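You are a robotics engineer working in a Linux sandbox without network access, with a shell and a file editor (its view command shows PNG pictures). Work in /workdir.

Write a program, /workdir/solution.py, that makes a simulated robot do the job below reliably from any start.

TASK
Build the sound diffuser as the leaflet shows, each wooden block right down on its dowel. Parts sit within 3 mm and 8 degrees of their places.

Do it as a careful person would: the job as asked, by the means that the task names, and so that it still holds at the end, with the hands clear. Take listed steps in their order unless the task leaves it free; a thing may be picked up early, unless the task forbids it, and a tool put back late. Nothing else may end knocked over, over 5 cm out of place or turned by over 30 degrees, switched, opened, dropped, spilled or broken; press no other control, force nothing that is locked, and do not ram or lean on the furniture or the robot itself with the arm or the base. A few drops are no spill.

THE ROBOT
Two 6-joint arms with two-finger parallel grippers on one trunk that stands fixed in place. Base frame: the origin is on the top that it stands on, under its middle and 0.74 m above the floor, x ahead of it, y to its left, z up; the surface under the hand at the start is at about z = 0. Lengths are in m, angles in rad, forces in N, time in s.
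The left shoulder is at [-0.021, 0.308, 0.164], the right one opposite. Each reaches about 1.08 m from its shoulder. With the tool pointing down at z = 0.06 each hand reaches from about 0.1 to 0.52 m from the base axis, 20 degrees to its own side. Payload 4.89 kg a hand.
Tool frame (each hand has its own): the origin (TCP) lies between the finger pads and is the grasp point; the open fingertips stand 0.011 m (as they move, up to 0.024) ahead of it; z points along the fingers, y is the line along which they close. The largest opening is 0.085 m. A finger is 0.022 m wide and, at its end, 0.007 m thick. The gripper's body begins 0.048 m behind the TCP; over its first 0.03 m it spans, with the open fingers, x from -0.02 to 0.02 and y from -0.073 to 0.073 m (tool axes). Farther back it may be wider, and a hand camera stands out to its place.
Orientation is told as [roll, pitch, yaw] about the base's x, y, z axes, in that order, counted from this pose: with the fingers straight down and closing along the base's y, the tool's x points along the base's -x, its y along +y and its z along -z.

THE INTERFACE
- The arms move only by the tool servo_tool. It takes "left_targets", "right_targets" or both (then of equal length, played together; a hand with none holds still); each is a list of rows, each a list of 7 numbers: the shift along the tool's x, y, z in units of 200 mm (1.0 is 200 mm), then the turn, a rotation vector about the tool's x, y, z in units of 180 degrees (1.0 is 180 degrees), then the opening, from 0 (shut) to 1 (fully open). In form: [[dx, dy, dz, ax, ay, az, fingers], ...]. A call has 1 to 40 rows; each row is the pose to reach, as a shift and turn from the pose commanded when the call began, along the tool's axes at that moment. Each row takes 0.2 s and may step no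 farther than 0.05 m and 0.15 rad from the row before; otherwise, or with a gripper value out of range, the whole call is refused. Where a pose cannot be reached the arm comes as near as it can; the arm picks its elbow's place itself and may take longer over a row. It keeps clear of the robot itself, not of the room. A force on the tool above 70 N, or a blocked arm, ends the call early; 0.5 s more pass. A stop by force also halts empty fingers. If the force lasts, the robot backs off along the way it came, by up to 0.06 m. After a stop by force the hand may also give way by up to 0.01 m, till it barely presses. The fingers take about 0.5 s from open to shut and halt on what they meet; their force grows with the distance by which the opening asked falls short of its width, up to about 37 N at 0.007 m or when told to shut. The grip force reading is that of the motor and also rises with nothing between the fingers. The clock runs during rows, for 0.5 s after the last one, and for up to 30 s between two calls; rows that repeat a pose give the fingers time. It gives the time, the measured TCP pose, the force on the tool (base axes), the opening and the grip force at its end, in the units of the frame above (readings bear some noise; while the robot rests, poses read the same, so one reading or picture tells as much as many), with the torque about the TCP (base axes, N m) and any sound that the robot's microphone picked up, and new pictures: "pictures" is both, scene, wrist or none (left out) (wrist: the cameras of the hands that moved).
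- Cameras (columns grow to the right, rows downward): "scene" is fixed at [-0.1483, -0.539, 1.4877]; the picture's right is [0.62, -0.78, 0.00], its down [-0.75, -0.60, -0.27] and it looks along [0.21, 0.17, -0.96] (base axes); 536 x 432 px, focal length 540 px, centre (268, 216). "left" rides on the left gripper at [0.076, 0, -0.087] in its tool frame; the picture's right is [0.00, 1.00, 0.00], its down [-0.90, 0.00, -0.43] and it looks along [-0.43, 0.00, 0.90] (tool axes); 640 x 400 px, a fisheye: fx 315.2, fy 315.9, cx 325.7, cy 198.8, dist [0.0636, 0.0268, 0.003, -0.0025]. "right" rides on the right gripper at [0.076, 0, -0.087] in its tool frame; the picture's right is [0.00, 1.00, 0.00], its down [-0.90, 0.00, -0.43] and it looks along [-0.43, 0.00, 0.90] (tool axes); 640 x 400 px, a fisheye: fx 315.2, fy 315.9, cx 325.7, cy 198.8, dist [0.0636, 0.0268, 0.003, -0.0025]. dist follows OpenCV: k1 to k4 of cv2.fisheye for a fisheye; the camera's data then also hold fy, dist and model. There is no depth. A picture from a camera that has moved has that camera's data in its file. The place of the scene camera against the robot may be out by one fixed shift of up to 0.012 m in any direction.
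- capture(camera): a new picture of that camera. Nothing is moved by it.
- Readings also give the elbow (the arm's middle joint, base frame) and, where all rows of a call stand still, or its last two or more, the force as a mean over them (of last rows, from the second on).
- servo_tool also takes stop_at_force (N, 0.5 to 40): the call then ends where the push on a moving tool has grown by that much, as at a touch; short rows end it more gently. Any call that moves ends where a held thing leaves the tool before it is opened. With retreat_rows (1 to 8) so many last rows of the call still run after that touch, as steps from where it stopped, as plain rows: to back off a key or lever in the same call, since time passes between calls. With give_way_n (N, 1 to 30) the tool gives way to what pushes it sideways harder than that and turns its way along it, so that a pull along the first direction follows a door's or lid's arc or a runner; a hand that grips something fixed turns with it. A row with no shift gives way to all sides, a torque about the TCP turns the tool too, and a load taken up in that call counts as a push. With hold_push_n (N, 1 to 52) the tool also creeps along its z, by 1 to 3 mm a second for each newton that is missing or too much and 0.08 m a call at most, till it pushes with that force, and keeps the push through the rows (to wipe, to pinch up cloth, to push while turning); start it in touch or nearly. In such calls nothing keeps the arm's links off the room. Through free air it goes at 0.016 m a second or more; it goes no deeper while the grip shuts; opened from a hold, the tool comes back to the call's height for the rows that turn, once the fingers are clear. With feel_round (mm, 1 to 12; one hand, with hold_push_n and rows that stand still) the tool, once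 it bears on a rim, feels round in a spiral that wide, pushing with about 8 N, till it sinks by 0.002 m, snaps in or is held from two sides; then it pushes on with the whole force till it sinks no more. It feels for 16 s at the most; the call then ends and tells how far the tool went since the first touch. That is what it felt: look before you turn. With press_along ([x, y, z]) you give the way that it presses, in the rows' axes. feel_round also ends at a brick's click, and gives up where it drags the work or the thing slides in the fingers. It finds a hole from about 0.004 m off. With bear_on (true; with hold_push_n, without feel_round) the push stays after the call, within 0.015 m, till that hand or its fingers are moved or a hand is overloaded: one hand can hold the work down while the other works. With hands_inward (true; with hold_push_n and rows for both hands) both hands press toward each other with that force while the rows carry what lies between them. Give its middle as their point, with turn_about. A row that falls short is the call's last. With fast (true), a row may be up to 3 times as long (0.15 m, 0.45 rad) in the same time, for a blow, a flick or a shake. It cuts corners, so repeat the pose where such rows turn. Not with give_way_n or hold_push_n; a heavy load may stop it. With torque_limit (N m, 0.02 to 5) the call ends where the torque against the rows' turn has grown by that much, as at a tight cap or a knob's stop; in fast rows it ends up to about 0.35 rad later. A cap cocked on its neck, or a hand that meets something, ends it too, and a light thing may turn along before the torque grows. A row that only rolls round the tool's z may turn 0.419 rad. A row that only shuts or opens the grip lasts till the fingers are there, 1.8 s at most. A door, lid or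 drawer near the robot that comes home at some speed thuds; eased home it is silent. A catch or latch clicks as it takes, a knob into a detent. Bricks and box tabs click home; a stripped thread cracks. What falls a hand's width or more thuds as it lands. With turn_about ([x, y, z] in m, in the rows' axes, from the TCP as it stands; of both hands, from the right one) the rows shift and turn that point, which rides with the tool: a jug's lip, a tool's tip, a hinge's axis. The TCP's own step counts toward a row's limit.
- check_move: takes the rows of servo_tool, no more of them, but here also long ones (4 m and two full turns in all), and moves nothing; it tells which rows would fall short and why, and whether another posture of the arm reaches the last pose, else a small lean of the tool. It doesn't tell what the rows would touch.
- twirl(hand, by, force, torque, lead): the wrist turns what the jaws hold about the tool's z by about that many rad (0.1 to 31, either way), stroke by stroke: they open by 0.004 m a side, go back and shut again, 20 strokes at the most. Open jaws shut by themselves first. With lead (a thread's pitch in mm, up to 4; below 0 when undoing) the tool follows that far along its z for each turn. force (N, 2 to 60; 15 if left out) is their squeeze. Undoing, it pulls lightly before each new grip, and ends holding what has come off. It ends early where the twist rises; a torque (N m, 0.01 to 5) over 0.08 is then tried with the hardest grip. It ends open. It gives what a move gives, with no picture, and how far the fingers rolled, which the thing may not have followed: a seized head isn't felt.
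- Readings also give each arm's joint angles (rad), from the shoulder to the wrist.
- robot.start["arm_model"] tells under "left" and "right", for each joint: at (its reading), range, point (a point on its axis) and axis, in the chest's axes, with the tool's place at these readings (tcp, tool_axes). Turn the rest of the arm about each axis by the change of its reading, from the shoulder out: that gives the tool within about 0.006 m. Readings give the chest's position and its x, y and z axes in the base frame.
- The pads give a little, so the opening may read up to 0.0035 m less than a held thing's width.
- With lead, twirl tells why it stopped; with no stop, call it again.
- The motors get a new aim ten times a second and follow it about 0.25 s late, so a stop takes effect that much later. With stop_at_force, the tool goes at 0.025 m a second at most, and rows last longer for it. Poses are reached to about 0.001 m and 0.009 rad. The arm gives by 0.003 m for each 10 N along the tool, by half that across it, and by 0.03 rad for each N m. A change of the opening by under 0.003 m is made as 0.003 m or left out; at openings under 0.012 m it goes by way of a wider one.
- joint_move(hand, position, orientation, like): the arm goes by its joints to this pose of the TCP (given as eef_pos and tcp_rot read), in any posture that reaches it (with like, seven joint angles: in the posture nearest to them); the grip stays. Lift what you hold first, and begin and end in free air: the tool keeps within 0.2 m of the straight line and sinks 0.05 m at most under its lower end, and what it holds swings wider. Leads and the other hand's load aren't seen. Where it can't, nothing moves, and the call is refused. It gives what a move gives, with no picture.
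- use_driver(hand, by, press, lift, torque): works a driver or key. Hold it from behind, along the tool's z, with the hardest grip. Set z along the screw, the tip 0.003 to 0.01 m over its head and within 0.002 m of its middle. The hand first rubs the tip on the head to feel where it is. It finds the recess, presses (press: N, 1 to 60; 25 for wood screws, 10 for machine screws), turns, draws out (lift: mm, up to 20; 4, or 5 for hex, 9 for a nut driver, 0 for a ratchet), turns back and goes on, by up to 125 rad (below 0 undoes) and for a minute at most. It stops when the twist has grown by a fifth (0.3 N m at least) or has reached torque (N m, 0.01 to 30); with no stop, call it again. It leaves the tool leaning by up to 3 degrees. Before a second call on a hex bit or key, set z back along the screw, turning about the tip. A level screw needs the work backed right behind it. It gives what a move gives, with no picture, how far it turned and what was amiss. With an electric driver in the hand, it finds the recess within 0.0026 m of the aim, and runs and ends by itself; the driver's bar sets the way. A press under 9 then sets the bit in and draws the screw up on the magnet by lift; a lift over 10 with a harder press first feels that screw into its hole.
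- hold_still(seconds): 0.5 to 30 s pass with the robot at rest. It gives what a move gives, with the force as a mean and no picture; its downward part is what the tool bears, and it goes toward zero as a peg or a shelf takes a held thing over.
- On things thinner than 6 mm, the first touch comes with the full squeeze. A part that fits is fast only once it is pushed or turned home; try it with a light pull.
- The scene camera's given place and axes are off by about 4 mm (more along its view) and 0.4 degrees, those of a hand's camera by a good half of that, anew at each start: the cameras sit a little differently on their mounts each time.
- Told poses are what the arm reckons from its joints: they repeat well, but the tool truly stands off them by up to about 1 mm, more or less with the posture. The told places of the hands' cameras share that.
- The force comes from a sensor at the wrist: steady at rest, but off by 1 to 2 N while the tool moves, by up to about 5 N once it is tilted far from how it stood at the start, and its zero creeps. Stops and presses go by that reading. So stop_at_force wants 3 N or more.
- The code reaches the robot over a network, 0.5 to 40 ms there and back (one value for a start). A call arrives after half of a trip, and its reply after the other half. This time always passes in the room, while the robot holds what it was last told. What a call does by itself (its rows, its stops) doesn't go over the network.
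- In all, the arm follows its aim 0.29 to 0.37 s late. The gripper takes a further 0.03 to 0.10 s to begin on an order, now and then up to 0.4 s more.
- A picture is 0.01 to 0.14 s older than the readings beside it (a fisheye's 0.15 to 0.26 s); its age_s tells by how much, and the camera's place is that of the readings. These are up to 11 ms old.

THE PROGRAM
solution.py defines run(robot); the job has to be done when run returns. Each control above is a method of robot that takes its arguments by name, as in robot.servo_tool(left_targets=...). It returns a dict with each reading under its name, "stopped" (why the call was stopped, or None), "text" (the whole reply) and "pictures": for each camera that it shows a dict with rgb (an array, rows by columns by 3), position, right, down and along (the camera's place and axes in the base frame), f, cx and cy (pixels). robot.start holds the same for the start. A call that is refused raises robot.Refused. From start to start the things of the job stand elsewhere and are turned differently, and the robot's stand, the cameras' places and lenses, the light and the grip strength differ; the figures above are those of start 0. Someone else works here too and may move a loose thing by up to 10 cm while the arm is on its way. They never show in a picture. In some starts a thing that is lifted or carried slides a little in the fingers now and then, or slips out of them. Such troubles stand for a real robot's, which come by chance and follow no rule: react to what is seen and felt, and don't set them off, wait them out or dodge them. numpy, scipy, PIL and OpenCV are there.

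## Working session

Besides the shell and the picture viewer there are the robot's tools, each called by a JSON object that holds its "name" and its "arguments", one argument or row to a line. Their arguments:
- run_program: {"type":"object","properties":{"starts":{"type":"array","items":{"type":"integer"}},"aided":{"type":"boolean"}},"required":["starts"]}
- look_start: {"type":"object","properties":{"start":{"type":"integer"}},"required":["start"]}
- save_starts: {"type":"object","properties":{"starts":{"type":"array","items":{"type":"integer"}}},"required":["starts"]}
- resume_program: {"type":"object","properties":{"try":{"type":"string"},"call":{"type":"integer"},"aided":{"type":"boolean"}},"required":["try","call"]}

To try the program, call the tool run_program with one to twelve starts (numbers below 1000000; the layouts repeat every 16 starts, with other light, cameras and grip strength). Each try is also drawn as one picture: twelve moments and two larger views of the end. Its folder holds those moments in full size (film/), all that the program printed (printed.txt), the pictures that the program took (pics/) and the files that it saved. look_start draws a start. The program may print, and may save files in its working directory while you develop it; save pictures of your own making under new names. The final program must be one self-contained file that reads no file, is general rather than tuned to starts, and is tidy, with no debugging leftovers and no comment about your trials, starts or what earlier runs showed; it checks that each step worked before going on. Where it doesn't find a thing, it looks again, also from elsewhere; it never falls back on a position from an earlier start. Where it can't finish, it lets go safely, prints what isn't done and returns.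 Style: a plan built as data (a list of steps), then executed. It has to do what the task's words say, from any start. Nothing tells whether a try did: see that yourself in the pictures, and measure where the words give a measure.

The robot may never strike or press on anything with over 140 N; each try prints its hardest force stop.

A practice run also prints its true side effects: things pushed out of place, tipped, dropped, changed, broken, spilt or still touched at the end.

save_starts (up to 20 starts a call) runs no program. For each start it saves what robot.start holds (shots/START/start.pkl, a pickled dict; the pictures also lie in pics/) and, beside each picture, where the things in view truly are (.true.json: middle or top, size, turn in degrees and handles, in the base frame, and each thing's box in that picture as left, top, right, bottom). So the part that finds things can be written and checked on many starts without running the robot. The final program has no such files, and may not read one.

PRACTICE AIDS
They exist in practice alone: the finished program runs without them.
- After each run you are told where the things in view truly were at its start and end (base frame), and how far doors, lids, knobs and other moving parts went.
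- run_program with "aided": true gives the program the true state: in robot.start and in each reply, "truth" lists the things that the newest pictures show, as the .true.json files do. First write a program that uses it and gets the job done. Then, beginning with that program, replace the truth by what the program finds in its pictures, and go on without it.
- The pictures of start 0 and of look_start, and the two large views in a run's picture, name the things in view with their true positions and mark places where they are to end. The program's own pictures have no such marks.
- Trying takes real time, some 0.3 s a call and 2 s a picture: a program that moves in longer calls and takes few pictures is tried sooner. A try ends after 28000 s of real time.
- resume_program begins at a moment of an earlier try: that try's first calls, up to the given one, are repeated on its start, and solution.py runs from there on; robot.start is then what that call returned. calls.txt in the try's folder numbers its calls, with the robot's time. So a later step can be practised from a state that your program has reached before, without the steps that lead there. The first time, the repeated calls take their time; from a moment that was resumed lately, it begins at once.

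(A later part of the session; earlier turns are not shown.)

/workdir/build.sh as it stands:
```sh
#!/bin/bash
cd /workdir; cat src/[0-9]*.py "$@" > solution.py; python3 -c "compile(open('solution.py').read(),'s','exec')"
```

```bash
cd /workdir; cat src/50_job.py
```

```text
# ------------------------------------------------------------------ the job

GRIP_OPENING = 0.030
TOUCH = 7.0  # newtons
BENCH_DEPTH = 0.56


class Builder:
    """Carries out the steps of the plan. A step raises Trouble if it cannot be seen to have worked."""

    def __init__(self, robot):
        self.arms = [Arm(robot, side) for side in ("right", "left")]
        self.bench = Bench()
        self.planner = Planner(self.arms, self.bench)

    # moving

    def rest(self, arm):
        if not arm.resting:
            self.fly(arm, self.planner.route(arm, self.planner.rest_joints(arm)))
            arm.resting = True

    def travel(self, arm, tcp, opening=None):
        """Go through the air to this pose, once the other arm has made room."""
        self.rest(self.planner.other(arm))
        way = self.planner.route(arm, arm.joints_for(tcp))
        arm.resting = arm.resting and not way
        self.fly(arm, way, opening)

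    def fly(self, arm, way, opening=None):
        if not way:
            raise Trouble(f"the {arm.side} arm has no clear way")
        stop = arm.follow(way, opening)
        if not stop and arm.miss(way[-1]) > 0.004:
            arm.aim = arm.tcp
            stop = arm.follow(straight(arm.aim, way[-1]))
        self.check_grip(arm)
        if stop not in (None, SHORT) or arm.miss(way[-1]) > 0.01:
            arm.aim, places = arm.tcp, np.array(way + way[-1:] * 2)[:, :3, 3]
            self.planner.snags[arm].append(places[np.argmin(length(places - arm.tcp[:3, 3])) + 2])
            raise Trouble(f"the {arm.side} arm was held up on its way")

    def check_grip(self, arm):
        if arm.load and not arm.holding:
            raise Trouble(f"the {arm.load.wood} block slipped from the fingers")

    def lower(self, arm, tcp, height, slant=0.0):
        """Come down toward the pose, to this height over it, or till the tool touches. Tell whether it touched.

        A height below the pose asks for a touch, and the way is taken more slowly.
        """
        arm.perch = hover(tcp, slant)
        way = (arm.perch - tcp) / (arm.perch - tcp)[2, 3]
        start, end = tcp + way * (arm.aim[2, 3] - tcp[2, 3]), tcp + way * height
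        stop = arm.follow(straight(arm.aim, start) + straight(start, end, 0.003 if height < 0 else 0.04), stop_at_force=TOUCH)
        self.check_grip(arm)
        if stop == SHORT and arm.tcp[2, 3] > tcp[2, 3] + 0.004:
            self.give_up(arm, tcp)
        return bool(stop)

    def give_up(self, arm, tcp):
        self.planner.refused.append((arm.side, tcp))
        raise Trouble(f"a pose is out of the {arm.side} arm's reach")

    def rise(self, arm):
        if arm.perch is not None:
            perch, arm.perch = arm.perch, None
            self.fly(arm, straight(arm.aim, perch))

    # looking

    def look(self, arm):
        """Take a picture; it also tells how a held block sits."""
        picture = arm.picture()
        self.check_grip(arm)
        rods = arm.links()[:LINKS] + self.planner.other(arm).links() + TRUNK
        blinds = moved(arm.tcp, hand_boxes(arm.width)) + [rod_box(*rod) for rod in rods]
        view = View(picture, arm.mount, blinds, self.bench.things())
        if arm.load:
            self.follow_load(arm, view)
            view.blinds += moved(arm.tcp, [arm.load.solid])
        return view

    def look_at(self, target, distance, earlier=(), arms=None, sight=-UP):
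        """A picture of the target from a new side, or None if no hand can get there."""
        arms = arms or [arm for arm in self.arms if arm.load] or self.arms
        for arm, tcp in self.planner.viewpoints(target, distance, earlier, arms, sight)[:6]:
            try:
                self.travel(arm, tcp)
                return self.look(arm)
            except Trouble:
                if arm.load and not arm.holding:
                    raise
        return None

    def search(self, around, spread, distance, sight=-UP):
        """Yield pictures and their targets round a place, always of the spots that were seen least."""
        spots = level_grid((BENCH_DEPTH / 2, around[1]), 0.9, 0.03, 0.04).reshape(-1, 3)
        spots = spots[(spots[:, 0] > 0) & (spots[:, 0] < BENCH_DEPTH)]
        worth = np.exp(-length(spots[:, :2] - around) / spread)
        nearby = np.exp(-(length(spots[:, None] - spots) / 0.12) ** 2)
        views = []
        for _ in range(14):
            n = np.argmax(nearby @ worth / np.sqrt(nearby.sum(axis=1)))
            worth *= 1 - 0.6 * nearby[n]
            view = self.look_at(spots[n], distance, views, sight=sight)
            if view:
                yield view, spots[n]
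                views.append(view)
                worth[view.sees(spots, self.bench.things()) & (length(spots - view.eye) < 1.3 * distance)] *= 0.25

    def take_in(self, view, centre, radius):
        """Bring what is known of the blocks round this place in line with the picture."""
        bench = self.bench
        near = [block for block in bench.blocks if length(block.pose[:2, 3] - centre[:2]) < radius]
        for block in near:
            seen = judge_block(view, block.wood, block.pose, bench.known(block), 0.005, colour_weight=0.4)
            if not block.doubtful and seen.distance < max(block.distance, 0.3):
                block.doubtful = seen.merit < 0.45
                if not block.doubtful:
                    block.pose, block.distance = seen.pose, seen.distance
            if not block.doubtful and seen.merit > 0.45:
                block.note_ends(view, bench.known(block))
        found = find_standing(view, centre, radius, bench.known(), [block for block in near if block.doubtful])
        bench.extent += [block.pose[:2, 3] for block in found if not block.doubtful and len(bench.extent) <= len(CELLS)]
        bench.add(found, [view])

    def follow_board(self, view):
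        """Measure the board anew. Return its pose as this picture has it, or None if it is not where it lay."""
        bench = self.bench
        others = [block.solid for block in bench.blocks]
        fit = fit_board(view, bench.board, bench.built, others, (0.005, 0.005, 0, 0, 0, 0.03), (0, 0, 0.001, 0.004, 0.004, 0))
        if fit.support < 0.55:
            return None
        bench.board = on_table(*fit.pose[:2, 3], yaw_of(fit.pose))
        return fit.pose

    def follow_load(self, arm, view):
        """Measure how the block sits in the fingers; it may have slid or turned in them."""
        wood, frame, near = arm.load.wood, arm.tcp @ arm.load.pose, (0.002, 0.002, 0.001, 0.003, 0.01, 0.01)
        fit = fit_block(view, wood, frame, [], near)
        for turn in (0, -0.25, 0.25, -0.5, 0.5):
            if fit.support < 0.85:
                guess = arm.tcp @ pose((0, 0, 0.012), (0, turn, 0)) @ pose((0, 0, -0.012)) @ arm.load.pose
                slid = fit_block(view, wood, guess, [], (0.008, 0.001, 0.012, 0, 0.15, 0))
                slid = fit_block(view, wood, slid.pose, [], near)
                if slid.support > 0.65 and slid.support * len(slid.points) > 1.1 * fit.support * len(fit.points):
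                    fit = slid
        if fit.support > 0.5:
            arm.load.pose = np.linalg.inv(arm.tcp) @ fit.pose

    # the steps of the survey

    def lift_hands(self):
        for arm in self.arms:
            self.fly(arm, straight(arm.aim, raised(arm.aim, max(ROOM_TOP + 0.12 - arm.aim[2, 3], 0))))

    def find_board(self):
        bench = self.bench
        around = (BENCH_MIDDLE, -0.25) if bench.board is None else bench.board[:2, 3]
        for view, _ in self.search(around, 0.25, 0.42):
            board = find_board(view, bench.built)
            if board is not None:
                bench.board = board
                bench.extent.append(board[:2, 3])
                return
        raise Trouble("the board was not found")

    def calibrate(self, arm):
        """Learn how the hand's camera sits, from pictures of the board from several sides."""
        bench, views, fits = self.bench, [], []
        for _ in range(9):
            view = self.look_at(raised(bench.board, DOWEL_TOP)[:3, 3], 0.27, views, [arm])
            if not view:
                break
            fit = fit_board(view, bench.board, bench.built, [], (0.015, 0.015, 0.008, 0, 0, 0.04))
            if fit.support < 0.55:
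                self.find_board()
                continue
            views, fits = views[-3:] + [view], fits[-3:] + [fit]
            if len(views) == 4:
                board = on_table(*fits[0].pose[:2, 3], yaw_of(fits[0].pose))
                mount, board, _ = calibrate(views, fits, board)
                fits = [fit_board(view, board, bench.built, [], (0.002, 0.002, 0, 0, 0, 0.01)) for view in views]
                mount, board, miss = calibrate(views, fits, board)
                if miss < 0.4:
                    arm.mount, arm.calibrated, bench.board = mount, True, board
                    break

    def calibrate_cameras(self):
        """The nearer hand's camera is needed; the work can go on without the farther one's."""
        arms = sorted(self.arms, key=lambda arm: length(arm.base - self.bench.board[:3, 3]))
        for arm in arms:
            self.calibrate(arm)
        if not arms[0].calibrated:
            raise Trouble(f"the {arms[0].side} camera could not be calibrated")

    def read_leaflet(self):
        for view, _ in self.search((0.46, self.bench.board[1, 3]), 0.15, 0.33, unit(np.array([0.6, 0, -0.8]))):
            self.bench.leaflet = find_leaflet(view, [])
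            if self.bench.leaflet:
                return
        raise Trouble("the leaflet could not be read")

    def find_blocks(self, woods=tuple(HEIGHT)):
        """Look till all blocks of these woods are accounted for: from place to place, and closely at doubtful ones."""
        bench, views = self.bench, []
        lost = [block.pose for block in bench.blocks if block.doubtful]
        looks = self.search(lost[-1][:2, 3], 0.1, 0.33) if lost else self.search(bench.board[:2, 3], 0.5, 0.38)
        for turn in range(36):
            if not bench.wanted(woods):
                return
            hints = [block for block in bench.blocks if block.doubtful and block.wood in woods and block.merit > 0]
            hint = max(hints, key=lambda block: block.merit) if hints and turn % 3 and (lost or turn > 2) else None
            view, target = (self.look_at(hint.pose[:3, 3], 0.27, views), hint.pose[:3, 3]) if hint else next(looks, (None, None))
            if view:
                views.append(view)
                self.take_in(view, target, 0.33)
                if lost or turn > 12:
                    bench.add(find_fallen(views[-5:], bench.wanted(woods), bench.known()), views[-5:])
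            if hint in bench.blocks:
                hint.merit -= 0.5

    def find_hole(self, block):
        """Look at a fallen block's ends. If neither shows, it is stood up on a guess, and looked at then."""
        axis, views = block.pose[:3, 2] * np.copysign(1, block.pose[2, 2]), []
        for outward in (axis, -axis, axis, -axis):
            if block.proof < PROOF and not block.doubtful:
                end = block.pose[:3, 3] + outward * HEIGHT[block.wood] / 2
                view = self.look_at(end, 0.27, views, sight=-unit(1.2 * outward + UP))
                if view:
                    views.append(view)
                    self.take_in(view, end, 0.13)
        block.proof = max(block.proof, PROOF)

    def inspect(self, cells, view=None):
        """Look till these blocks are seen to sit right on their dowels, and return those that were not.

        Any block that is twice seen askew counts as loose again, if a hand can get at it.
        """
        bench, views, waiting, askew = self.bench, [], set(cells), set()
        for _ in range(4):
            if not waiting:
                break
            view = view or self.look_at((bench.board @ cell_pose(np.mean(list(waiting), axis=0), 0.06))[:3, 3], 0.27, views)
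            if view and self.follow_board(view) is None:
                self.find_board()
            elif view:
                for cell, wood in list(bench.built.items()):
                    place = bench.board @ seat(cell, wood)
                    others = [solid for solid in bench.known() if apart(solid.pose, place) > 0.001]
                    frame = seen_on_dowel(view, wood, place, others)
                    if frame is place:
                        waiting.discard(cell)
                    elif frame is not None and cell in askew and self.planner.can_take(wood, frame, top_grasps(wood), others)[0]:
                        print(f"a {wood} block sits askew and is set anew")
                        bench.loosen(Block(wood, frame, cell=cell))
                        waiting.discard(cell)
                    elif frame is not None:
                        askew.add(cell)
                        waiting.add(cell)
            views, view = views + [view] * bool(view), None
        return waiting

    # the steps of the building

    def set_block(self, count):
        """Go on till so many blocks are on their dowels, wood by wood, making room or trying anew as need be."""
        bench = self.bench
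        for _ in range(30):
            if len(bench.built) >= count:
                return
            if bench.unsettled:
                self.inspect(bench.built if apart(bench.blocks[-1].pose, bench.board) < 0.35 else ())
            wood = first(wood for wood in HEIGHT if bench.free_cells(wood))
            self.find_blocks({wood, *(block.wood for block in bench.blocks if block.doubtful)})
            bench.settle()
            for block in bench.sure():
                if not block.standing:
                    self.find_hole(block)
            if all(not block.doubtful for block in bench.blocks):
                self.make(self.planner.next_move(wood, self.planner.next_cell(wood)))
        raise Trouble("too many attempts")

    def make(self, move):
        if not move:
            raise Trouble("no block can be brought to the next dowel")
        try:
            if not self.planner.other(move.arm).resting:
                self.rest(self.planner.other(move.arm))
            elif move.dragged:
                self.drag(move)
            else:
                self.pick(move)
                self.insert(move) if move.cell else self.put_down(move)
        except Trouble as trouble:
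            print(f"{trouble}; trying anew")
            self.free_hand(move)

    def look_over(self):
        self.inspect(self.bench.built)
        self.set_block(len(CELLS))

    def reach_for(self, move):
        """Bring the open fingers round the block, looking at it on the way. Return its frame."""
        arm, block, start, grasp = move.arm, move.block, move.start, move.grasp
        slant = self.planner.slant(move, start)
        try:
            self.travel(arm, hover(start @ grasp, slant), openings(block.wood, grasp))
        except Trouble:
            self.planner.refused.append((arm.side, start @ grasp))
            raise
        for tcp in (start @ grasp, move.end @ grasp):
            if not arm.reaches(tcp):
                self.give_up(arm, tcp)
        if block.cell:
            self.bench.loosen(block)
        for height in (GRIP_DEPTH + 0.015, 0):
            before = block.pose
            self.take_in(self.look(arm), block.pose[:3, 3], 0.13)
            start = block.pose @ np.linalg.inv(before) @ start
            if any(other.doubtful for other in self.bench.blocks + [block]) or self.planner.best_frame(move, start[None], False) is None:
                raise Trouble(f"the {block.wood} block cannot be taken as planned")
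            if self.lower(arm, start @ grasp, height, slant):
                self.planner.refused.append((arm.side, start @ grasp))
                block.doubtful = True
                raise Trouble("the fingers met something")
        return start

    def drag(self, move):
        """Pinch the block and draw it along, just off the bench. Where it ends up is looked at afterwards."""
        self.reach_for(move)
        arm, shift, opening = move.arm, pose(move.end[:3, 3] - move.start[:3, 3]), move.arm.opening
        move.block.pose, move.block.doubtful, start = move.end, True, arm.aim
        arm.grip(GRIP_OPENING)
        arm.follow(straight(raised(start, 0.003), raised(shift @ start, 0.003), 0.005) + [shift @ start], stop_at_force=TOUCH)
        arm.perch = hover(arm.aim, self.planner.slant(move, move.end))
        self.let_go(arm, opening)

    def pick(self, move):
        arm, block, start = move.arm, move.block, self.reach_for(move)
        arm.grip(GRIP_OPENING)
        if not arm.holding:
            block.doubtful = True
            raise Trouble(f"the fingers did not close on the {block.wood} block")
        self.bench.blocks.remove(block)
        arm.load = Block(block.wood, np.linalg.inv(arm.tcp) @ start)
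        self.rise(arm)

    def insert(self, move):
        arm, bench, wood, cell = move.arm, self.bench, move.block.wood, move.cell
        for _ in range(3):
            end = self.planner.best_frame(move, quarters(bench.board @ seat(cell, wood)), True)
            if end is None:
                raise Trouble("the dowel is out of reach")
            self.travel(arm, hover(end @ move.grasp))
            if self.slide_on(arm, cell, np.linalg.inv(bench.board) @ end):
                bench.built[cell] = wood
                self.let_go(arm, RELEASE_OPENING)
                if cell in self.inspect([cell], self.look(arm)):
                    bench.lose(bench.built.pop(cell), end)
                return
            self.rise(arm)
            neighbours = bench.neighbours(cell)
            self.inspect(neighbours)
            if neighbours != bench.neighbours(cell):
                break
        raise Trouble(f"the {wood} block does not go onto its dowel")

    def slide_on(self, arm, cell, place):
        """Lower the block to its place on the board, measuring both on the way. Tell whether it got right down."""
        bench = self.bench
        tops = [FLOOR + HEIGHT[bench.built[other]] for other in bench.neighbours(cell)]
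        for height in (max(tops, default=DOWEL_TOP) - FLOOR + 0.008, -0.005):
            board = self.follow_board(self.look(arm))
            if board is None:
                self.rise(arm)
                self.find_board()
                return False
            if self.lower(arm, board @ place @ np.linalg.inv(arm.load.pose), height) != (height < 0):
                return False
        for _ in range(3):
            if self.clearance(arm) > FLOOR + 0.006:
                arm.feel_round()
                self.check_grip(arm)
            if self.clearance(arm) > FLOOR + 0.006:
                self.look(arm)
        return self.clearance(arm) < FLOOR + 0.006

    def clearance(self, arm):
        """How high the held block's underside is over the bench."""
        frame = arm.tcp @ arm.load.pose
        return frame[2, 3] - abs(frame[2, :3]) @ arm.load.solid.half

    def put_down(self, move):
        arm, wood, slant = move.arm, move.block.wood, self.planner.slant(move, move.end)
        self.travel(arm, hover(move.end @ move.grasp, slant))
        for height in (0.02, -0.012):
            self.take_in(self.look(arm), move.end[:3, 3], 0.13)
            if self.planner.best_frame(move, move.end[None], False) is None \
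                    or self.lower(arm, move.end @ np.linalg.inv(arm.load.pose), height, slant) and self.clearance(arm) > 0.012:
                raise Trouble("the spot for the block is not free")
        self.bench.blocks.append(Block(wood, move.end, proof=PROOF))
        self.let_go(arm, PICK_OPENING)
        self.take_in(self.look(arm), move.end[:3, 3], 0.13)

    def let_go(self, arm, opening):
        arm.load = None
        arm.grip(opening)
        self.rise(arm)

    def free_hand(self, move):
        """After trouble, bring the hand back up, empty."""
        arm = move.arm
        for _ in range(4):
            try:
                if arm.load and not arm.holding:
                    self.bench.lose(arm.load.wood, arm.tcp)
                    arm.load = None
                if not arm.load:
                    return self.let_go(arm, max(arm.opening, arm.width + 0.012 * (arm.opening < SIDE)))
                self.rise(arm)
                move = self.planner.put_away(move) or move._replace(end=move.start)
                return self.put_down(move)
            except Trouble as trouble:
                print(f"{trouble}; trying anew")
        raise Trouble("there is no room to put the block down")

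    def withdraw(self):
        for arm in self.arms:
            self.rest(arm)


def building_steps(builder):
    """Wood by wood, as the leaflet orders."""
    woods = sorted(builder.bench.leaflet.pattern.values(), key=list(HEIGHT).index)
    steps = [(f"set {wood} block {woods[:n].count(wood)}", builder.set_block, n) for n, wood in enumerate(woods, 1)]
    return steps + [("look the diffuser over", builder.look_over)]


def carry_out(plan):
    """Do the steps in their order. Tell whether all of them worked."""
    for number, (_, action, *arguments) in enumerate(plan):
        try:
            action(*arguments)
        except Trouble as trouble:
            print(f"Stopped: {trouble}. Not done: " + "; ".join(step[0] for step in plan[number:]) + ".")
            return False
    return True


def run(robot):
    builder = Builder(robot)
    survey = [("lift the hands", builder.lift_hands),
              ("find the board", builder.find_board),
              ("calibrate the hands' cameras", builder.calibrate_cameras),
              ("read the leaflet", builder.read_leaflet),
              ("find the blocks", builder.find_blocks)]
    if carry_out(survey) and carry_out(building_steps(builder)):
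        print("The diffuser is built.")
    carry_out([("withdraw the hands", builder.withdraw)])
```

```bash
cd /workdir; cat src/dbg.py; cat sim2.py; cat par.sh; ls fails | head -50
```

```text
# ---- debugging layer (not part of the final program)
import pickle, time, traceback, copy
np.set_printoptions(precision=4,suppress=True,linewidth=200)
LOG=open('log.txt','w');VIEWS=[];B=[None]
def L(*a):
    b=B[0];t=max(x.reply.get('clock',0) for x in b.arms) if b else 0
    print('%6.1f'%t,*a,file=LOG,flush=True)
def P(T): return '(%.4f %.4f %.4f y%.1f)'%(*T[:3,3],np.degrees(yaw_of(T)))
def D(a,b):
    s,t=difference(a,b);return '[%.1f %.1f %.1f mm %.0f %.0f %.0f mrad]'%(*(s*1e3),*(t*1e3))
def wrap(cls,name,before=None,after=None):
    f=getattr(cls,name) if cls else globals()[name]
    def g(*a,**k):
        if before: before(*a,**k)
        try: r=f(*a,**k)
        except Trouble as e: L('  !',name,e);raise
        if after: after(r,*a,**k)
        return r
    setattr(cls,name,g) if cls else globals().__setitem__(name,g)
wrap(Builder,'__init__',after=lambda r,s,robot:B.__setitem__(0,s))
def _look(v,s,arm):
    n=len(VIEWS);VIEWS.append(1);v.n=n
    pic=dict(arm.reply['pictures'][arm.side]);pic['rgb']=cv2.imencode('.png',np.ascontiguousarray(pic['rgb']))[1]
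    b=s.bench
    pickle.dump(dict(pic=pic,mount=arm.mount,blinds=[tuple(x) for x in v.blinds[:len(v.blinds)-bool(arm.load)]],tcp=arm.tcp,side=arm.side,width=arm.width,board=b.board,built=dict(b.built),leaflet=b.leaflet and tuple(b.leaflet.solid),
        blocks=[dict(vars(x)) for x in b.blocks],load=arm.load and dict(vars(arm.load)),truth=arm.reply.get('truth')),open('v%03d.pkl'%n,'wb'))
    L('  view',n,arm.side,P(arm.tcp),'cpu %.0f'%time.process_time())
wrap(Builder,'look',after=_look)
def _note(r,s,reply):
    if B[0] and (reply.get('stopped') and 'changed by as much' not in reply['stopped'] or 'sound' in reply.get('text','') or 'out of reach' in reply.get('text','')): L('   stop',P(s.tcp),reply[s.side+'_contact_force'],s.width,(reply.get('stopped') or '')[:130],[l for l in reply['text'].split('\n') if 'sound' in l or 'out of reach' in l])
wrap(Arm,'note',after=_note)
for n in 'pick drag lift_hands find_board read_leaflet withdraw travel rise put_down free_hand insert'.split(): wrap(Builder,n)
wrap(Builder,'find_board',after=lambda r,s:L('board',P(s.bench.board)))
wrap(Builder,'calibrate',after=lambda r,s,a:L('cal',a.side,D(np.eye(4),a.mount),P(s.bench.board)))
wrap(None,'calibrate',after=lambda r,v,f,g:L('   miss %.2f'%r[2],['%.2f'%x.support for x in f]))
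wrap(Builder,'read_leaflet',after=lambda r,s:L('leaflet',P(s.bench.leaflet.solid.pose),' '.join(''.join(s.bench.leaflet.pattern[c,r][0] for c in range(5)) for r in range(4))))
def S(b): return '%s%s%s (%.3f %.3f %.3f z%.2f) m%.2f/d%.2f/p%.1f'%(b.wood[0],'' if b.standing else '~','?'*int(b.doubtful),*b.pose[:3,3],b.pose[2,2],b.merit,b.distance,b.proof)
wrap(Builder,'take_in',after=lambda r,s,v,c,rad:(rad>.2 or any(b.doubtful for b in s.bench.blocks) or sum(abs(s.bench.lacking(w)) for w in HEIGHT)>sum(bool(a.load) for a in s.arms)) and L('   lacking',[s.bench.lacking(w) for w in HEIGHT],'missing',[S(b) for b in s.bench.blocks if b.doubtful]))
wrap(None,'find_standing',after=lambda r,*a,**k:r and L('   new',[S(b) for b in r]))
wrap(None,'find_fallen',after=lambda r,v,w,k:L('   fallen',w,[S(b) for b in r],'cpu %.0f'%time.process_time()))
wrap(Builder,'find_hole',after=lambda r,s,b:L('   hole',S(b)))
wrap(Bench,'lose',before=lambda s,w,p:L('LOST',w,P(p)))
wrap(Planner,'next_move',after=lambda r,s,w,c:L('  planned',w,c,r and '%.2f'%r.cost,'cpu %.0f'%time.process_time()))
wrap(Builder,'reach_for',before=lambda s,m:L('PICK',m.arm.side,m.block.wood,S(m.block),'lean %.2f'%np.arccos(min(-(m.start@m.grasp)[2,2],1)),'->',m.cell,P(m.end),'z%.0f'%m.end[2,2],'DRAG'*m.dragged,'UNBUILD'*bool(m.block.cell),'slant',s.planner.slant(m,m.start)))
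wrap(None,'fit_block',after=lambda r,v,w,f,*a:any(x.load for x in B[0].arms) and not INSP and L('    fit_block',D(f,r.pose),'%.2f'%r.support,len(r.points)))
wrap(None,'fit_board',after=lambda r,v,f,*a:L('    fit_board',D(f,r.pose),'%.2f'%r.support,len(r.points)))
wrap(Builder,'lower',after=lambda r,s,a,t,h,*o,**k:(setattr(a,'target',t),(h<=0 or r) and L('   lower',r,'h %.4f'%h,'dz %.1f'%(1e3*(a.tcp[2,3]-t[2,3])),D(t,a.tcp),a.reply[a.side+'_contact_force'])))
wrap(Arm,'feel_round',after=lambda r,a:L('   FEEL',a.load.wood,'dz %.1f'%(1e3*(a.tcp[2,3]-a.target[2,3])),D(a.target,a.tcp),a.reply['text'].split('clock')[0][:200].replace('\n',' ')))
def _fl(s,a,v):
    v.before=a.load.pose
wrap(Builder,'follow_load',before=_fl,after=lambda r,s,a,v:length(difference(v.before,a.load.pose)[0])>.003 and L('   SLID',D(v.before,a.load.pose)))
INSP=[]
wrap(Builder,'inspect',after=lambda r,s,c,*a:L('   seat',list(c) if len(c)<3 else len(c),'waiting',r))
wrap(None,'seen_on_dowel',before=lambda *a:INSP.append(1),after=lambda r,v,w,p,o:(INSP.clear(),r is not None and r is not p and L('   ASKEW',w,P(p),D(p,r))))
wrap(Arm,'reaches',after=lambda r,s,t:r or L('   not reached',P(t),s.robot.check_move(**{s.side+'_targets':s.rows([t],s.opening)})['text'][:400]))
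def _world(r,s,*a):
    b=s.bench
    if not a: pickle.dump((b.board,tuple(b.leaflet.solid),b.leaflet.pattern,[(x.wood,x.pose) for x in b.sure()]),open('world.pkl','wb'))
wrap(Builder,'find_blocks',after=_world)
_run=run
def run(robot):
    try: _run(robot)
    except Exception: L(traceback.format_exc());print(traceback.format_exc()[-600:])
    L('END cpu %.0f'%time.process_time())
exec(open('dev.py').read())
W=pickle.load(open('worlds.pkl','rb'));STATE=[]
BASES=[rod_box(np.array([.06,y,0]),np.array([.06,y,.1]),.075) for y in(-.42,.42)]+[rod_box(*x) for x in TRUNK]
def put(a,T):
    q=a.joints_for(T);a.aim=a.tcp=T;a.angles=q+2*np.pi*np.round((a.angles-q)/(2*np.pi))
def run_way(a,way):
    for T in way: put(a,T)
def land(P,r,w,c0,spread,turns):
    bench=P.bench
    while True:
        c=c0+r.normal(size=2)*spread;spread+=.002
        q=resting(w,*c,r.uniform(-3.14,3.14),r.choice(turns)*np.pi/2)
        if -.03<c[0]<.56 and box_gaps(q[None],block_half(w)[None],bench.things()+BASES)[0]>0 and min(a.link_gaps(a.joints()[None],[Box(q,block_half(w))])[0] for a in P.arms)>0: break
    bench.blocks.append(Block(w,q));return '(%s%s %.2f %.2f)'%(w[0],'^~ '[round(q[2,2])+1].strip(),*c)
def settle_on(bench,r,w,c):
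    """crude physics: sink a block from above"""
    floor=[box(bench.board,(-.1135,-.0925,0),(.1135,.0925,FLOOR))]+[box(bench.board,(s*.1075,-.0925,0),(s*.1135,.0925,.025)) for s in(-1,1)]+[box(bench.board,(-.1135,s*.0865,0),(.1135,s*.0925,.025)) for s in(-1,1)]
    obs=floor+bench.things()[1:]+bench.dowels()+[BENCH_TOP]+BASES;h=np.tile(block_half(w),(60,1))
    q=pose((*c,.2),Rotation.random(random_state=r.integers(1<<30)).as_rotvec())
    for k in range(160):
        s=.006*(.3+.7*r.random())*(1 if k<110 else .25)
        Q=np.tile(q,(60,1,1));Q[:,:3,3]+=r.normal(size=(60,3))*s*[.4,.4,.6]*r.random((60,1))-[0,0,s*.3];Q[:,:3,:3]=Rotation.from_rotvec(r.normal(size=(60,3))*s*15*r.random((60,1))).as_matrix()@q[:3,:3]
        z=np.where(box_gaps(Q,h,obs)>-.0005,Q[:,2,3]+.3*length(Q[:,:2,3]-q[:2,3]),9)
        if z.min()<q[2,3]: q=Q[z.argmin()]
    q=settled(q,w);bench.blocks.append(Block(w,q));return '(%s@ %.2f %.2f %.3f z%.2f)'%(w[0],*q[:3,3],q[2,2])
def setup(seed,r):
    board,leaf,pattern,blocks=W[seed%16]
    board=board@pose((*r.normal(size=2)*.001,0),(0,0,r.normal()*.005))
    bench=Bench();bench.board=board;bench.leaflet=Leaflet(Box(*leaf),pattern);bench.blocks=[Block(w,p@pose((*r.normal(size=2)*.001,0),(0,0,r.normal()*.02))) for w,p in blocks]
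    bench.extent=[p[:2,3] for w,p in blocks]
    return planner_for(bench)
def save(P,name):
    b=P.bench;pickle.dump((b.board,tuple(b.leaflet.solid),b.leaflet.pattern,b.built,[(x.wood,x.pose) for x in b.blocks],b.extent,[(a.angles,a.resting) for a in P.arms],P.refused),open(name,'wb'))
def load(name):
    b=Bench();b.board,leaf,pat,b.built,bl,b.extent,arms,ref=pickle.load(open(name,'rb'));b.leaflet=Leaflet(Box(*leaf),pat);b.blocks=[Block(*x) for x in bl]
    P=planner_for(b)
    for a,(q,rs) in zip(P.arms,arms): a.angles=q;a.aim=a.tcp=a.posture(q)[0];a.resting=rs
    return P
def play(P,r,slip=0,someone=-1,until=20,board_drops=.25,snap=None):
    bench,arms=P.bench,P.arms;out=[];t=time.time()
    for count in range(len(bench.built)+1,until+1):
        if snap: save(P,snap%(count-1))
        for _ in range(30):
            if len(bench.built)>=count: break
            wood=first(w for w in HEIGHT if bench.free_cells(w));cell=P.next_cell(wood)
            m=P.next_move(wood,cell)
            if not m: out.append("FAIL %s %s"%(wood,cell));return False,out
            o=P.other(m.arm)
            if not o.resting:
                way=P.route(o,P.rest_joints(o))
                if not way: out.append('NOREST');return False,out
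                run_way(o,way);o.resting=True
                if abs(o.angles[0]-REST[0])>.01: out.append('[%s rest %.1f]'%(o.side[0],o.angles[0]))
                continue
            a=m.arm;g=m.grasp;a.load=None;a.opening=openings(m.block.wood,g);s0=P.slant(m,m.start)
            way=P.route(a,a.joints_for(hover(m.start@g,s0)))
            if not way: out.append('NR1'+a.side[0]);P.refused.append((a.side,m.start@g));continue
            a.resting=False;run_way(a,way);someone-=1
            if m.block.cell: out.append('UNBUILD');bench.loosen(m.block)
            if someone==0 and m.block.standing: bench.blocks.remove(m.block);out.append('MOVED'+land(P,r,m.block.wood,m.block.pose[:2,3],.05,[0]));continue
            if m.dragged: put(a,hover(m.end@g,P.slant(m,m.end)));m.block.pose=m.end;out.append('DRAG%s%.0f'%(m.block.wood[0],1e2*apart(m.start,m.end)));continue
            bench.blocks.remove(m.block);a.load=Block(m.block.wood,np.linalg.inv(g))
            way=P.route(a,a.joints_for(hover(m.end@g,0 if m.cell else P.slant(m,m.end))))
            if not way: out.append('NR2'+a.side[0]);a.load=None;bench.blocks.append(m.block);P.refused.append((a.side,m.start@g));continue
            a.load=None
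            if r.random()<slip:
                if m.cell and r.random()<board_drops: run_way(a,way);out.append('SLIP'+settle_on(bench,r,m.block.wood,m.end[:2,3]+r.normal(size=2)*.03));continue
                run_way(a,way[:0 if r.random()<.5 else r.integers(len(way))]);out.append('SLIP'+land(P,r,m.block.wood,a.aim[:2,3],.055,[0,1,1,1,1,2]));continue
            run_way(a,way)
            out.append('%s%s%s%s'%(m.block.wood[0],'L' if a.side=='left' else '','/' if s0 else '','' if m.cell else '>'+'^~ '[round(m.end[2,2])+1].strip()))
            if m.cell: bench.built[cell]=wood
            else: bench.blocks.append(Block(m.block.wood,m.end))
        else: out.append('LOOP');return False,out
    for a in arms:
        if not a.resting and until==20:
            way=P.route(a,P.rest_joints(a))
            if not way: out.append('NOREST end');return False,out
            run_way(a,way);a.resting=True
    out.append('t %.0f'%(time.time()-t));return True,out
if __name__=='__main__':
    mode=sys.argv[1]
    for s in eval(sys.argv[2]):
        r=np.random.default_rng(s if isinstance(s,int) else 0);pre=''
        if mode=='nominal': P=setup(s,r);ok,out=play(P,r,snap='snaps/%d_%%d.pkl'%s)
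        if mode=='slips': P=setup(s,r);ok,out=play(P,r,.15,r.integers(25))
        if mode=='resume': P=load('fails/%s.pkl'%s);ok,out=play(P,r,until=len(P.bench.built)+1)
        if mode in('board','bench'):
            k=r.integers(20);P=load('snaps/%d_%d.pkl'%(s%16,k));b=P.bench;wood=first(w for w in HEIGHT if b.free_cells(w));cell=P.next_cell(wood)
            x=r.choice([x for x in b.blocks if x.wood==wood]);b.blocks.remove(x);c=(b.board@seat(cell,wood))[:2,3]
            pre=settle_on(b,r,wood,c+r.normal(size=2)*.03) if mode=='board' else land(P,r,wood,x.pose[:2,3]+(c-x.pose[:2,3])*r.random()**3,.055,[1,1,1,1,2])
            save(P,'/tmp/cur%d.pkl'%(s%2));ok,out=play(P,r,until=k+1)
            if not ok: P=load('/tmp/cur%d.pkl'%(s%2))
        if not ok and mode!='resume': save(P,'fails/%s%d.pkl'%(mode,s))
        print(s,'L%d'%(s%16) if isinstance(s,int) else '','ok' if ok else 'BAD',pre,' '.join(out),flush=True)
#!/bin/bash
# par.sh mode lo hi
export OMP_NUM_THREADS=1
python3 sim2.py $1 "range($2,$3,2)" > s2a 2>&1 & python3 sim2.py $1 "range($2+1,$3,2)" > s2b 2>&1; wait; cat s2a s2b | sort -n > out_$1
020_start53.pkl
020_start56.pkl
24.pkl
28.pkl
29.pkl
37.pkl
40.pkl
55.pkl
71.pkl
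83.pkl
90.pkl
91.pkl
board10.pkl
board15.pkl
board26.pkl
board67.pkl
board75.pkl
board85.pkl
board93.pkl
board99.pkl
```

```bash
cd /workdir; export OMP_NUM_THREADS=1; (timeout 500 python3 sim2.py resume "['board10','board15','020_start53']" > s2a 2>&1 &  timeout 500 python3 sim2.py resume "['board67',37,'020_start56']" > s2b 2>&1; wait); cut -c1-400 s2a s2b
```

```text
board10  ok  w/>~ w> w> w t 18
board15  ok  w/>~ w> w t 7
020_start53  ok  m/> m t 4
board67  ok  w> UNBUILD p> UNBUILD p> w>~ w> w> p p w t 62
37 L5 ok  w/>~ w> w t 9
020_start56  ok  UNBUILD mL> m>~ m> m m t 29
```

```bash
cd /workdir; cat src/20_arm.py
```

```text
# ------------------------------------------------------------------ the arms

UPPER_ARM, FOREARM, ARM_OFFSET, WRIST, HAND = 0.425, 0.392, 0.134, 0.100, 0.242
FULL_OPENING = 0.085
SHORT = "out of reach"  # the robot's words for a move that falls short
TRUNK = [(np.array([0.0, 0, 0.11]), np.array([-0.17, 0, 0.8]), 0.04),
         (np.array([-0.07, 0, 0.11]), np.array([0.06, 0, 0.11]), 0.03),
         (np.array([0.0, 0, 0.0]), np.array([0.0, 0, 0.06]), 0.05)]
HAND_RODS = [((0, -0.045, -0.043), (0, 0.045, -0.043), 0.02), ((0.03, 0, -0.1), (0.075, 0, -0.09), 0.022),
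             ((0, -0.033, -0.02), (0, -0.033, 0.018), 0.021), ((0, 0.033, -0.02), (0, 0.033, 0.018), 0.021)]
LINKS = 7  # so many of an arm's rods come before those of its hand


def fingertip(opening):
    """How far ahead of the TCP the fingertips stand; they swing forward as they close."""
    return np.sqrt(0.0575 ** 2 - (opening / 2 - 0.0057) ** 2) - 0.033


def hand_boxes(opening):
    """The gripper and its camera, in the tool's frame."""
    tool, inner, tip = np.eye(4), opening / 2, fingertip(opening)
    boxes = [box(tool, (-0.04, -0.04, -0.14), (0.04, 0.04, -0.06)),
             box(tool, (0.04, -0.022, -0.125), (0.103, 0.022, -0.078)),
             box(tool, (-0.065, -0.02, -0.13), (-0.04, 0.02, -0.08))]
    for s in (-1, 1):
        boxes += [box(tool, (-0.011, s * inner, tip - 0.038), (0.011, s * (inner + 0.01), tip)),
                  box(tool, (-0.014, s * inner, tip - 0.04), (0.014, s * (inner + 0.018), tip - 0.024)),
                  box(tool, (-0.02, s * (inner - 0.004), tip - 0.062), (0.02, s * (inner + 0.031), tip - 0.04)),
                  box(tool, (-0.02, 0, -0.1), (0.02, s * 0.071, -0.048))]
    return boxes


def tool_gaps(tcps, carried, obstacles):
    """For each tool pose, the gap between the boxes that ride on the tool and the obstacles."""
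    poses, halves = stacked(carried)
    gaps = box_gaps((tcps[:, None] @ poses).reshape(-1, 4, 4), np.tile(halves, (len(tcps), 1)), obstacles)
    return gaps.reshape(len(tcps), len(carried)).min(-1)


class Arm:
    """One arm: its kinematics, its latest readings and the pose that it was last told to take.

    Joint angles are the six that move. The left arm is the mirror image of the right one.
    """

    def __init__(self, robot, side):
        self.robot, self.side = robot, side
        model = robot.start["arm_model"][side]
        self.base = np.add(model["point"][0], robot.start["chest position"])
        self.ranges = np.delete(model["range"], 2, axis=0)
        self.mirror = np.array([1.0, -1.0 if side == "left" else 1.0, 1.0])
        self.mount = np.eye(4)  # the camera's true pose against the told one
        self.calibrated = self.resting = False
        self.load = None  # the block in the fingers, posed in the tool's frame
        self.perch = None  # while the hand is down among the kit: the pose above to go back to
        self.note(robot.start)
        self.aim, self.opening = self.tcp, FULL_OPENING

    def note(self, reply):
        self.reply = reply
        turn = Rotation.from_euler("xyz", reply[self.side + "_tcp_rot"]).as_rotvec()
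        self.tcp = pose(reply[self.side + "_eef_pos"], turn) @ FINGERS_DOWN
        self.angles = np.delete(reply[self.side + "_joint angles"], 2)
        self.width = reply[self.side + "_grip_width"]

    @property
    def holding(self):
        return abs(self.width - SIDE) < 0.004

    def miss(self, tcp):
        return length(self.tcp[:3, 3] - tcp[:3, 3])

    def boxes(self):
        """All that rides on the tool, in its frame."""
        return hand_boxes(SIDE) + [self.load.solid] if self.load else hand_boxes(self.opening)

    # kinematics, for many poses at once

    def joints_for(self, tcps):
        """The joint angles for each tool pose; not a number where there are none."""
        tcps = np.asarray(tcps)
        x, z = tcps[..., :3, 0] * self.mirror, tcps[..., :3, 2] * self.mirror
        wrist = (tcps[..., :3, 3] - self.base) * self.mirror - HAND * z
        with np.errstate(invalid="ignore"):
            pan = np.arctan2(wrist[..., 1], wrist[..., 0]) - np.arcsin(ARM_OFFSET / length(wrist[..., :2]))
            ahead = np.stack([np.cos(pan), np.sin(pan), 0 * pan], axis=-1)
            aside = np.cross(UP, ahead)
            link = unit(np.cross(z, aside))
            r, h = ((wrist - WRIST * link) * ahead).sum(-1), (wrist - WRIST * link)[..., 2]
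            elbow = np.arccos((r * r + h * h - UPPER_ARM ** 2 - FOREARM ** 2) / (2 * UPPER_ARM * FOREARM))
            lift = np.arctan2(r, h) - np.arctan2(FOREARM * np.sin(elbow), UPPER_ARM + FOREARM * np.cos(elbow))
            bend = lift + elbow - np.arctan2(-link[..., 2], (link * ahead).sum(-1))
            roll = np.arctan2((x * np.cross(link, z)).sum(-1), -(x * link).sum(-1))
            return np.stack([pan, lift, elbow, bend, np.arccos((z * aside).sum(-1)), roll], axis=-1)

    def posture(self, joints):
        """The tool poses, and the links and the hand as rods from the base out, at these joint angles."""
        pan, lift, elbow, bend, swivel, roll = np.moveaxis(joints, -1, 0)[..., None]
        ahead = np.concatenate([np.cos(pan), np.sin(pan), 0 * pan], axis=-1)
        aside = np.cross(UP, ahead)
        link = np.cos(lift + elbow - bend) * ahead - np.sin(lift + elbow - bend) * UP
        z = np.cross(aside, link) * np.sin(swivel) + aside * np.cos(swivel)
        x = np.cross(link, z) * np.sin(roll) - link * np.cos(roll)
        knee = UPPER_ARM * (np.cos(lift) * UP + np.sin(lift) * ahead)
        cuff = knee + FOREARM * (np.cos(lift + elbow) * UP + np.sin(lift + elbow) * ahead)
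        wrist = cuff + ARM_OFFSET * aside + WRIST * link
        rods = [(0 * aside - 0.16 * UP, 0 * aside - 0.01 * UP, 0.075),
                (0.04 * aside, 0.145 * aside, 0.058),
                (0.14 * aside - 0.06 * knee, 0.14 * aside + knee, 0.062),
                (knee + 0.027 * aside, knee + 0.147 * aside, 0.055),
                (knee + 0.007 * aside, cuff + 0.007 * aside, 0.038),
                (cuff - 0.013 * aside, cuff + 0.127 * aside, 0.04),
                (wrist - 0.11 * link, wrist + 0.01 * link, 0.04),
                (wrist - 0.02 * z, wrist + 0.15 * z, 0.04)]
        x, z = x * self.mirror, z * self.mirror
        tcps = np.zeros(joints.shape[:-1] + (4, 4))
        tcps[..., :3, :] = np.stack([x, np.cross(z, x), z, wrist * self.mirror + self.base + HAND * z], axis=-1)
        tcps[..., 3, 3] = 1
        return tcps, [(a * self.mirror + self.base, b * self.mirror + self.base, r) for a, b, r in rods] \
            + [((tcps @ (*a, 1))[..., :3], (tcps @ (*b, 1))[..., :3], r) for a, b, r in HAND_RODS]

    def joints(self):
        """The joint angles at the commanded pose, with whole turns as the arm reads them."""
        joints = self.joints_for(self.aim)
        if np.isnan(joints).any():
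            return self.angles
        return joints + 2 * np.pi * np.round((self.angles - joints) / (2 * np.pi))

    def links(self):
        return self.posture(self.joints())[1]

    def body_gaps(self, joints, other_links):
        """For each posture, the room left before the arm meets the robot or a joint's end."""
        rods = self.posture(joints)[1]
        gaps = [np.minimum(joints - self.ranges[:, 0], self.ranges[:, 1] - joints).min(-1) - 0.05,
                joints[:, 2] - 0.3,
                length(rods[LINKS][0][:, :2] - self.base[:2]) - ARM_OFFSET - 0.02]
        for index, (start, end, radius) in enumerate(rods[2:]):
            points = np.linspace(start, end, 9, axis=1)
            gaps.append(rod_gaps(points, TRUNK).min(-1) - radius)
            gaps.append(rod_gaps(points, other_links).min(-1) - radius - 0.05)
            if index >= 3:
                gaps.append(rod_gaps(points, rods[:3]).min(-1) - radius - (0.035 if index < 5 else 0.011))
        return np.nan_to_num(np.min(gaps, axis=0), nan=-1.0)

    def link_gaps(self, joints, obstacles):
        """For each posture, the gap between the links and the obstacles."""
        gaps = np.full(len(joints), 0.05)
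        for start, end, radius in self.posture(joints)[1][1:LINKS + 1]:
            points = np.linspace(start, end, 7, axis=1).reshape(-1, 3)
            gaps = np.minimum(gaps, point_gaps(points, obstacles).min(-1, initial=1).reshape(-1, 7).min(-1) - radius)
        return gaps

    # motion

    def rows(self, tcps, opening):
        steps = [difference(self.aim, tcp) for tcp in tcps]
        return [[*(shift / 0.2), *(turn / np.pi), opening / FULL_OPENING] for shift, turn in steps]

    def reaches(self, tcp):
        """Ask the robot whether the tool can take this pose."""
        reply = self.robot.check_move(**{self.side + "_targets": self.rows([tcp], self.opening)})
        return "no clear posture" not in reply["text"]

    def follow(self, tcps, opening=None, **options):
        """Go through the poses, one a row. Return why the robot stopped early, if it did."""
        self.opening = self.opening if opening is None else opening
        while tcps:
            rows, count = self.rows(tcps[:40], self.opening), 40
            count = next((n for n, row in enumerate(rows) if length(row[3:6]) > 0.8), count)
            path, tcps = [self.aim] + tcps[:count], tcps[count:]
            try:
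                self.note(self.robot.servo_tool(**{self.side + "_targets": rows[:count]}, **options))
            except self.robot.Refused as refusal:
                raise Trouble(f"the {self.side} arm refused a move: {refusal}") from None
            if self.reply["stopped"]:
                way = [between for a, b in zip(path, path[1:]) for between in straight(a, b, 0.0003, 0.003)]
                self.aim = min(way, key=lambda tcp: length(np.concatenate(difference(tcp, self.tcp)) * [5, 5, 5, 1, 1, 1]))
                return self.reply["stopped"]
            if self.miss(path[-1]) > (0.003 if SHORT in self.reply["text"] else 0.015):
                self.aim = self.tcp
                return SHORT
            self.aim = path[-1]
        return None

    def feel_round(self):
        """Press downward and feel round in a small spiral, till the load sinks."""
        self.follow([self.aim] * 2, hold_push_n=10, feel_round=2.5, press_along=(-self.aim[2, :3]).tolist())
        self.aim, self.perch = self.tcp, raised(self.tcp, self.perch[2, 3] - self.tcp[2, 3])

    def grip(self, opening):
        self.follow([self.aim], opening)

    def picture(self):
        """Let the arm come to rest, take a picture, and learn from the readings where the tool really is."""
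        self.follow([self.aim] * 2, pictures="wrist")
        shift, turn = difference(self.aim, self.tcp)
        self.aim = self.aim @ pose(shift, turn if length(turn) > 0.02 else turn / 4)
        return self.reply["pictures"][self.side]


def straight(start, end, step=0.04, turn_step=0.13):
    shift, turn = difference(start, end)
    count = int(max(length(shift) / step, length(turn) / turn_step)) + 1
    return [start @ pose(shift * k / count, turn * k / count) for k in range(1, count + 1)]


def swing(arm, start, end):
    """The postures, one a row, of an eased straight move of the joints."""
    def eased(count):
        t = np.linspace(0, 1, count + 1)
        return start + (end - start) * (t - 0.5 * np.sin(2 * np.pi * t) / (2 * np.pi))[:, None]

    tcps = arm.posture(eased(40))[0]
    turns = Rotation.from_matrix(tcps[:-1, :3, :3].transpose(0, 2, 1) @ tcps[1:, :3, :3]).magnitude()
    return eased(int(40 * max(length(np.diff(tcps[:, :3, 3], axis=0)).max() / 0.047, turns.max() / 0.142)) + 1)[1:]
```

```bash
cd /workdir; cp -r src /tmp/src_r021; ./build.sh src/dbg.py; python3 -c "import ast;ast.parse(open('solution.py').read())"; wc solution.py
```

```text
  1982  12151 103417 solution.py
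```

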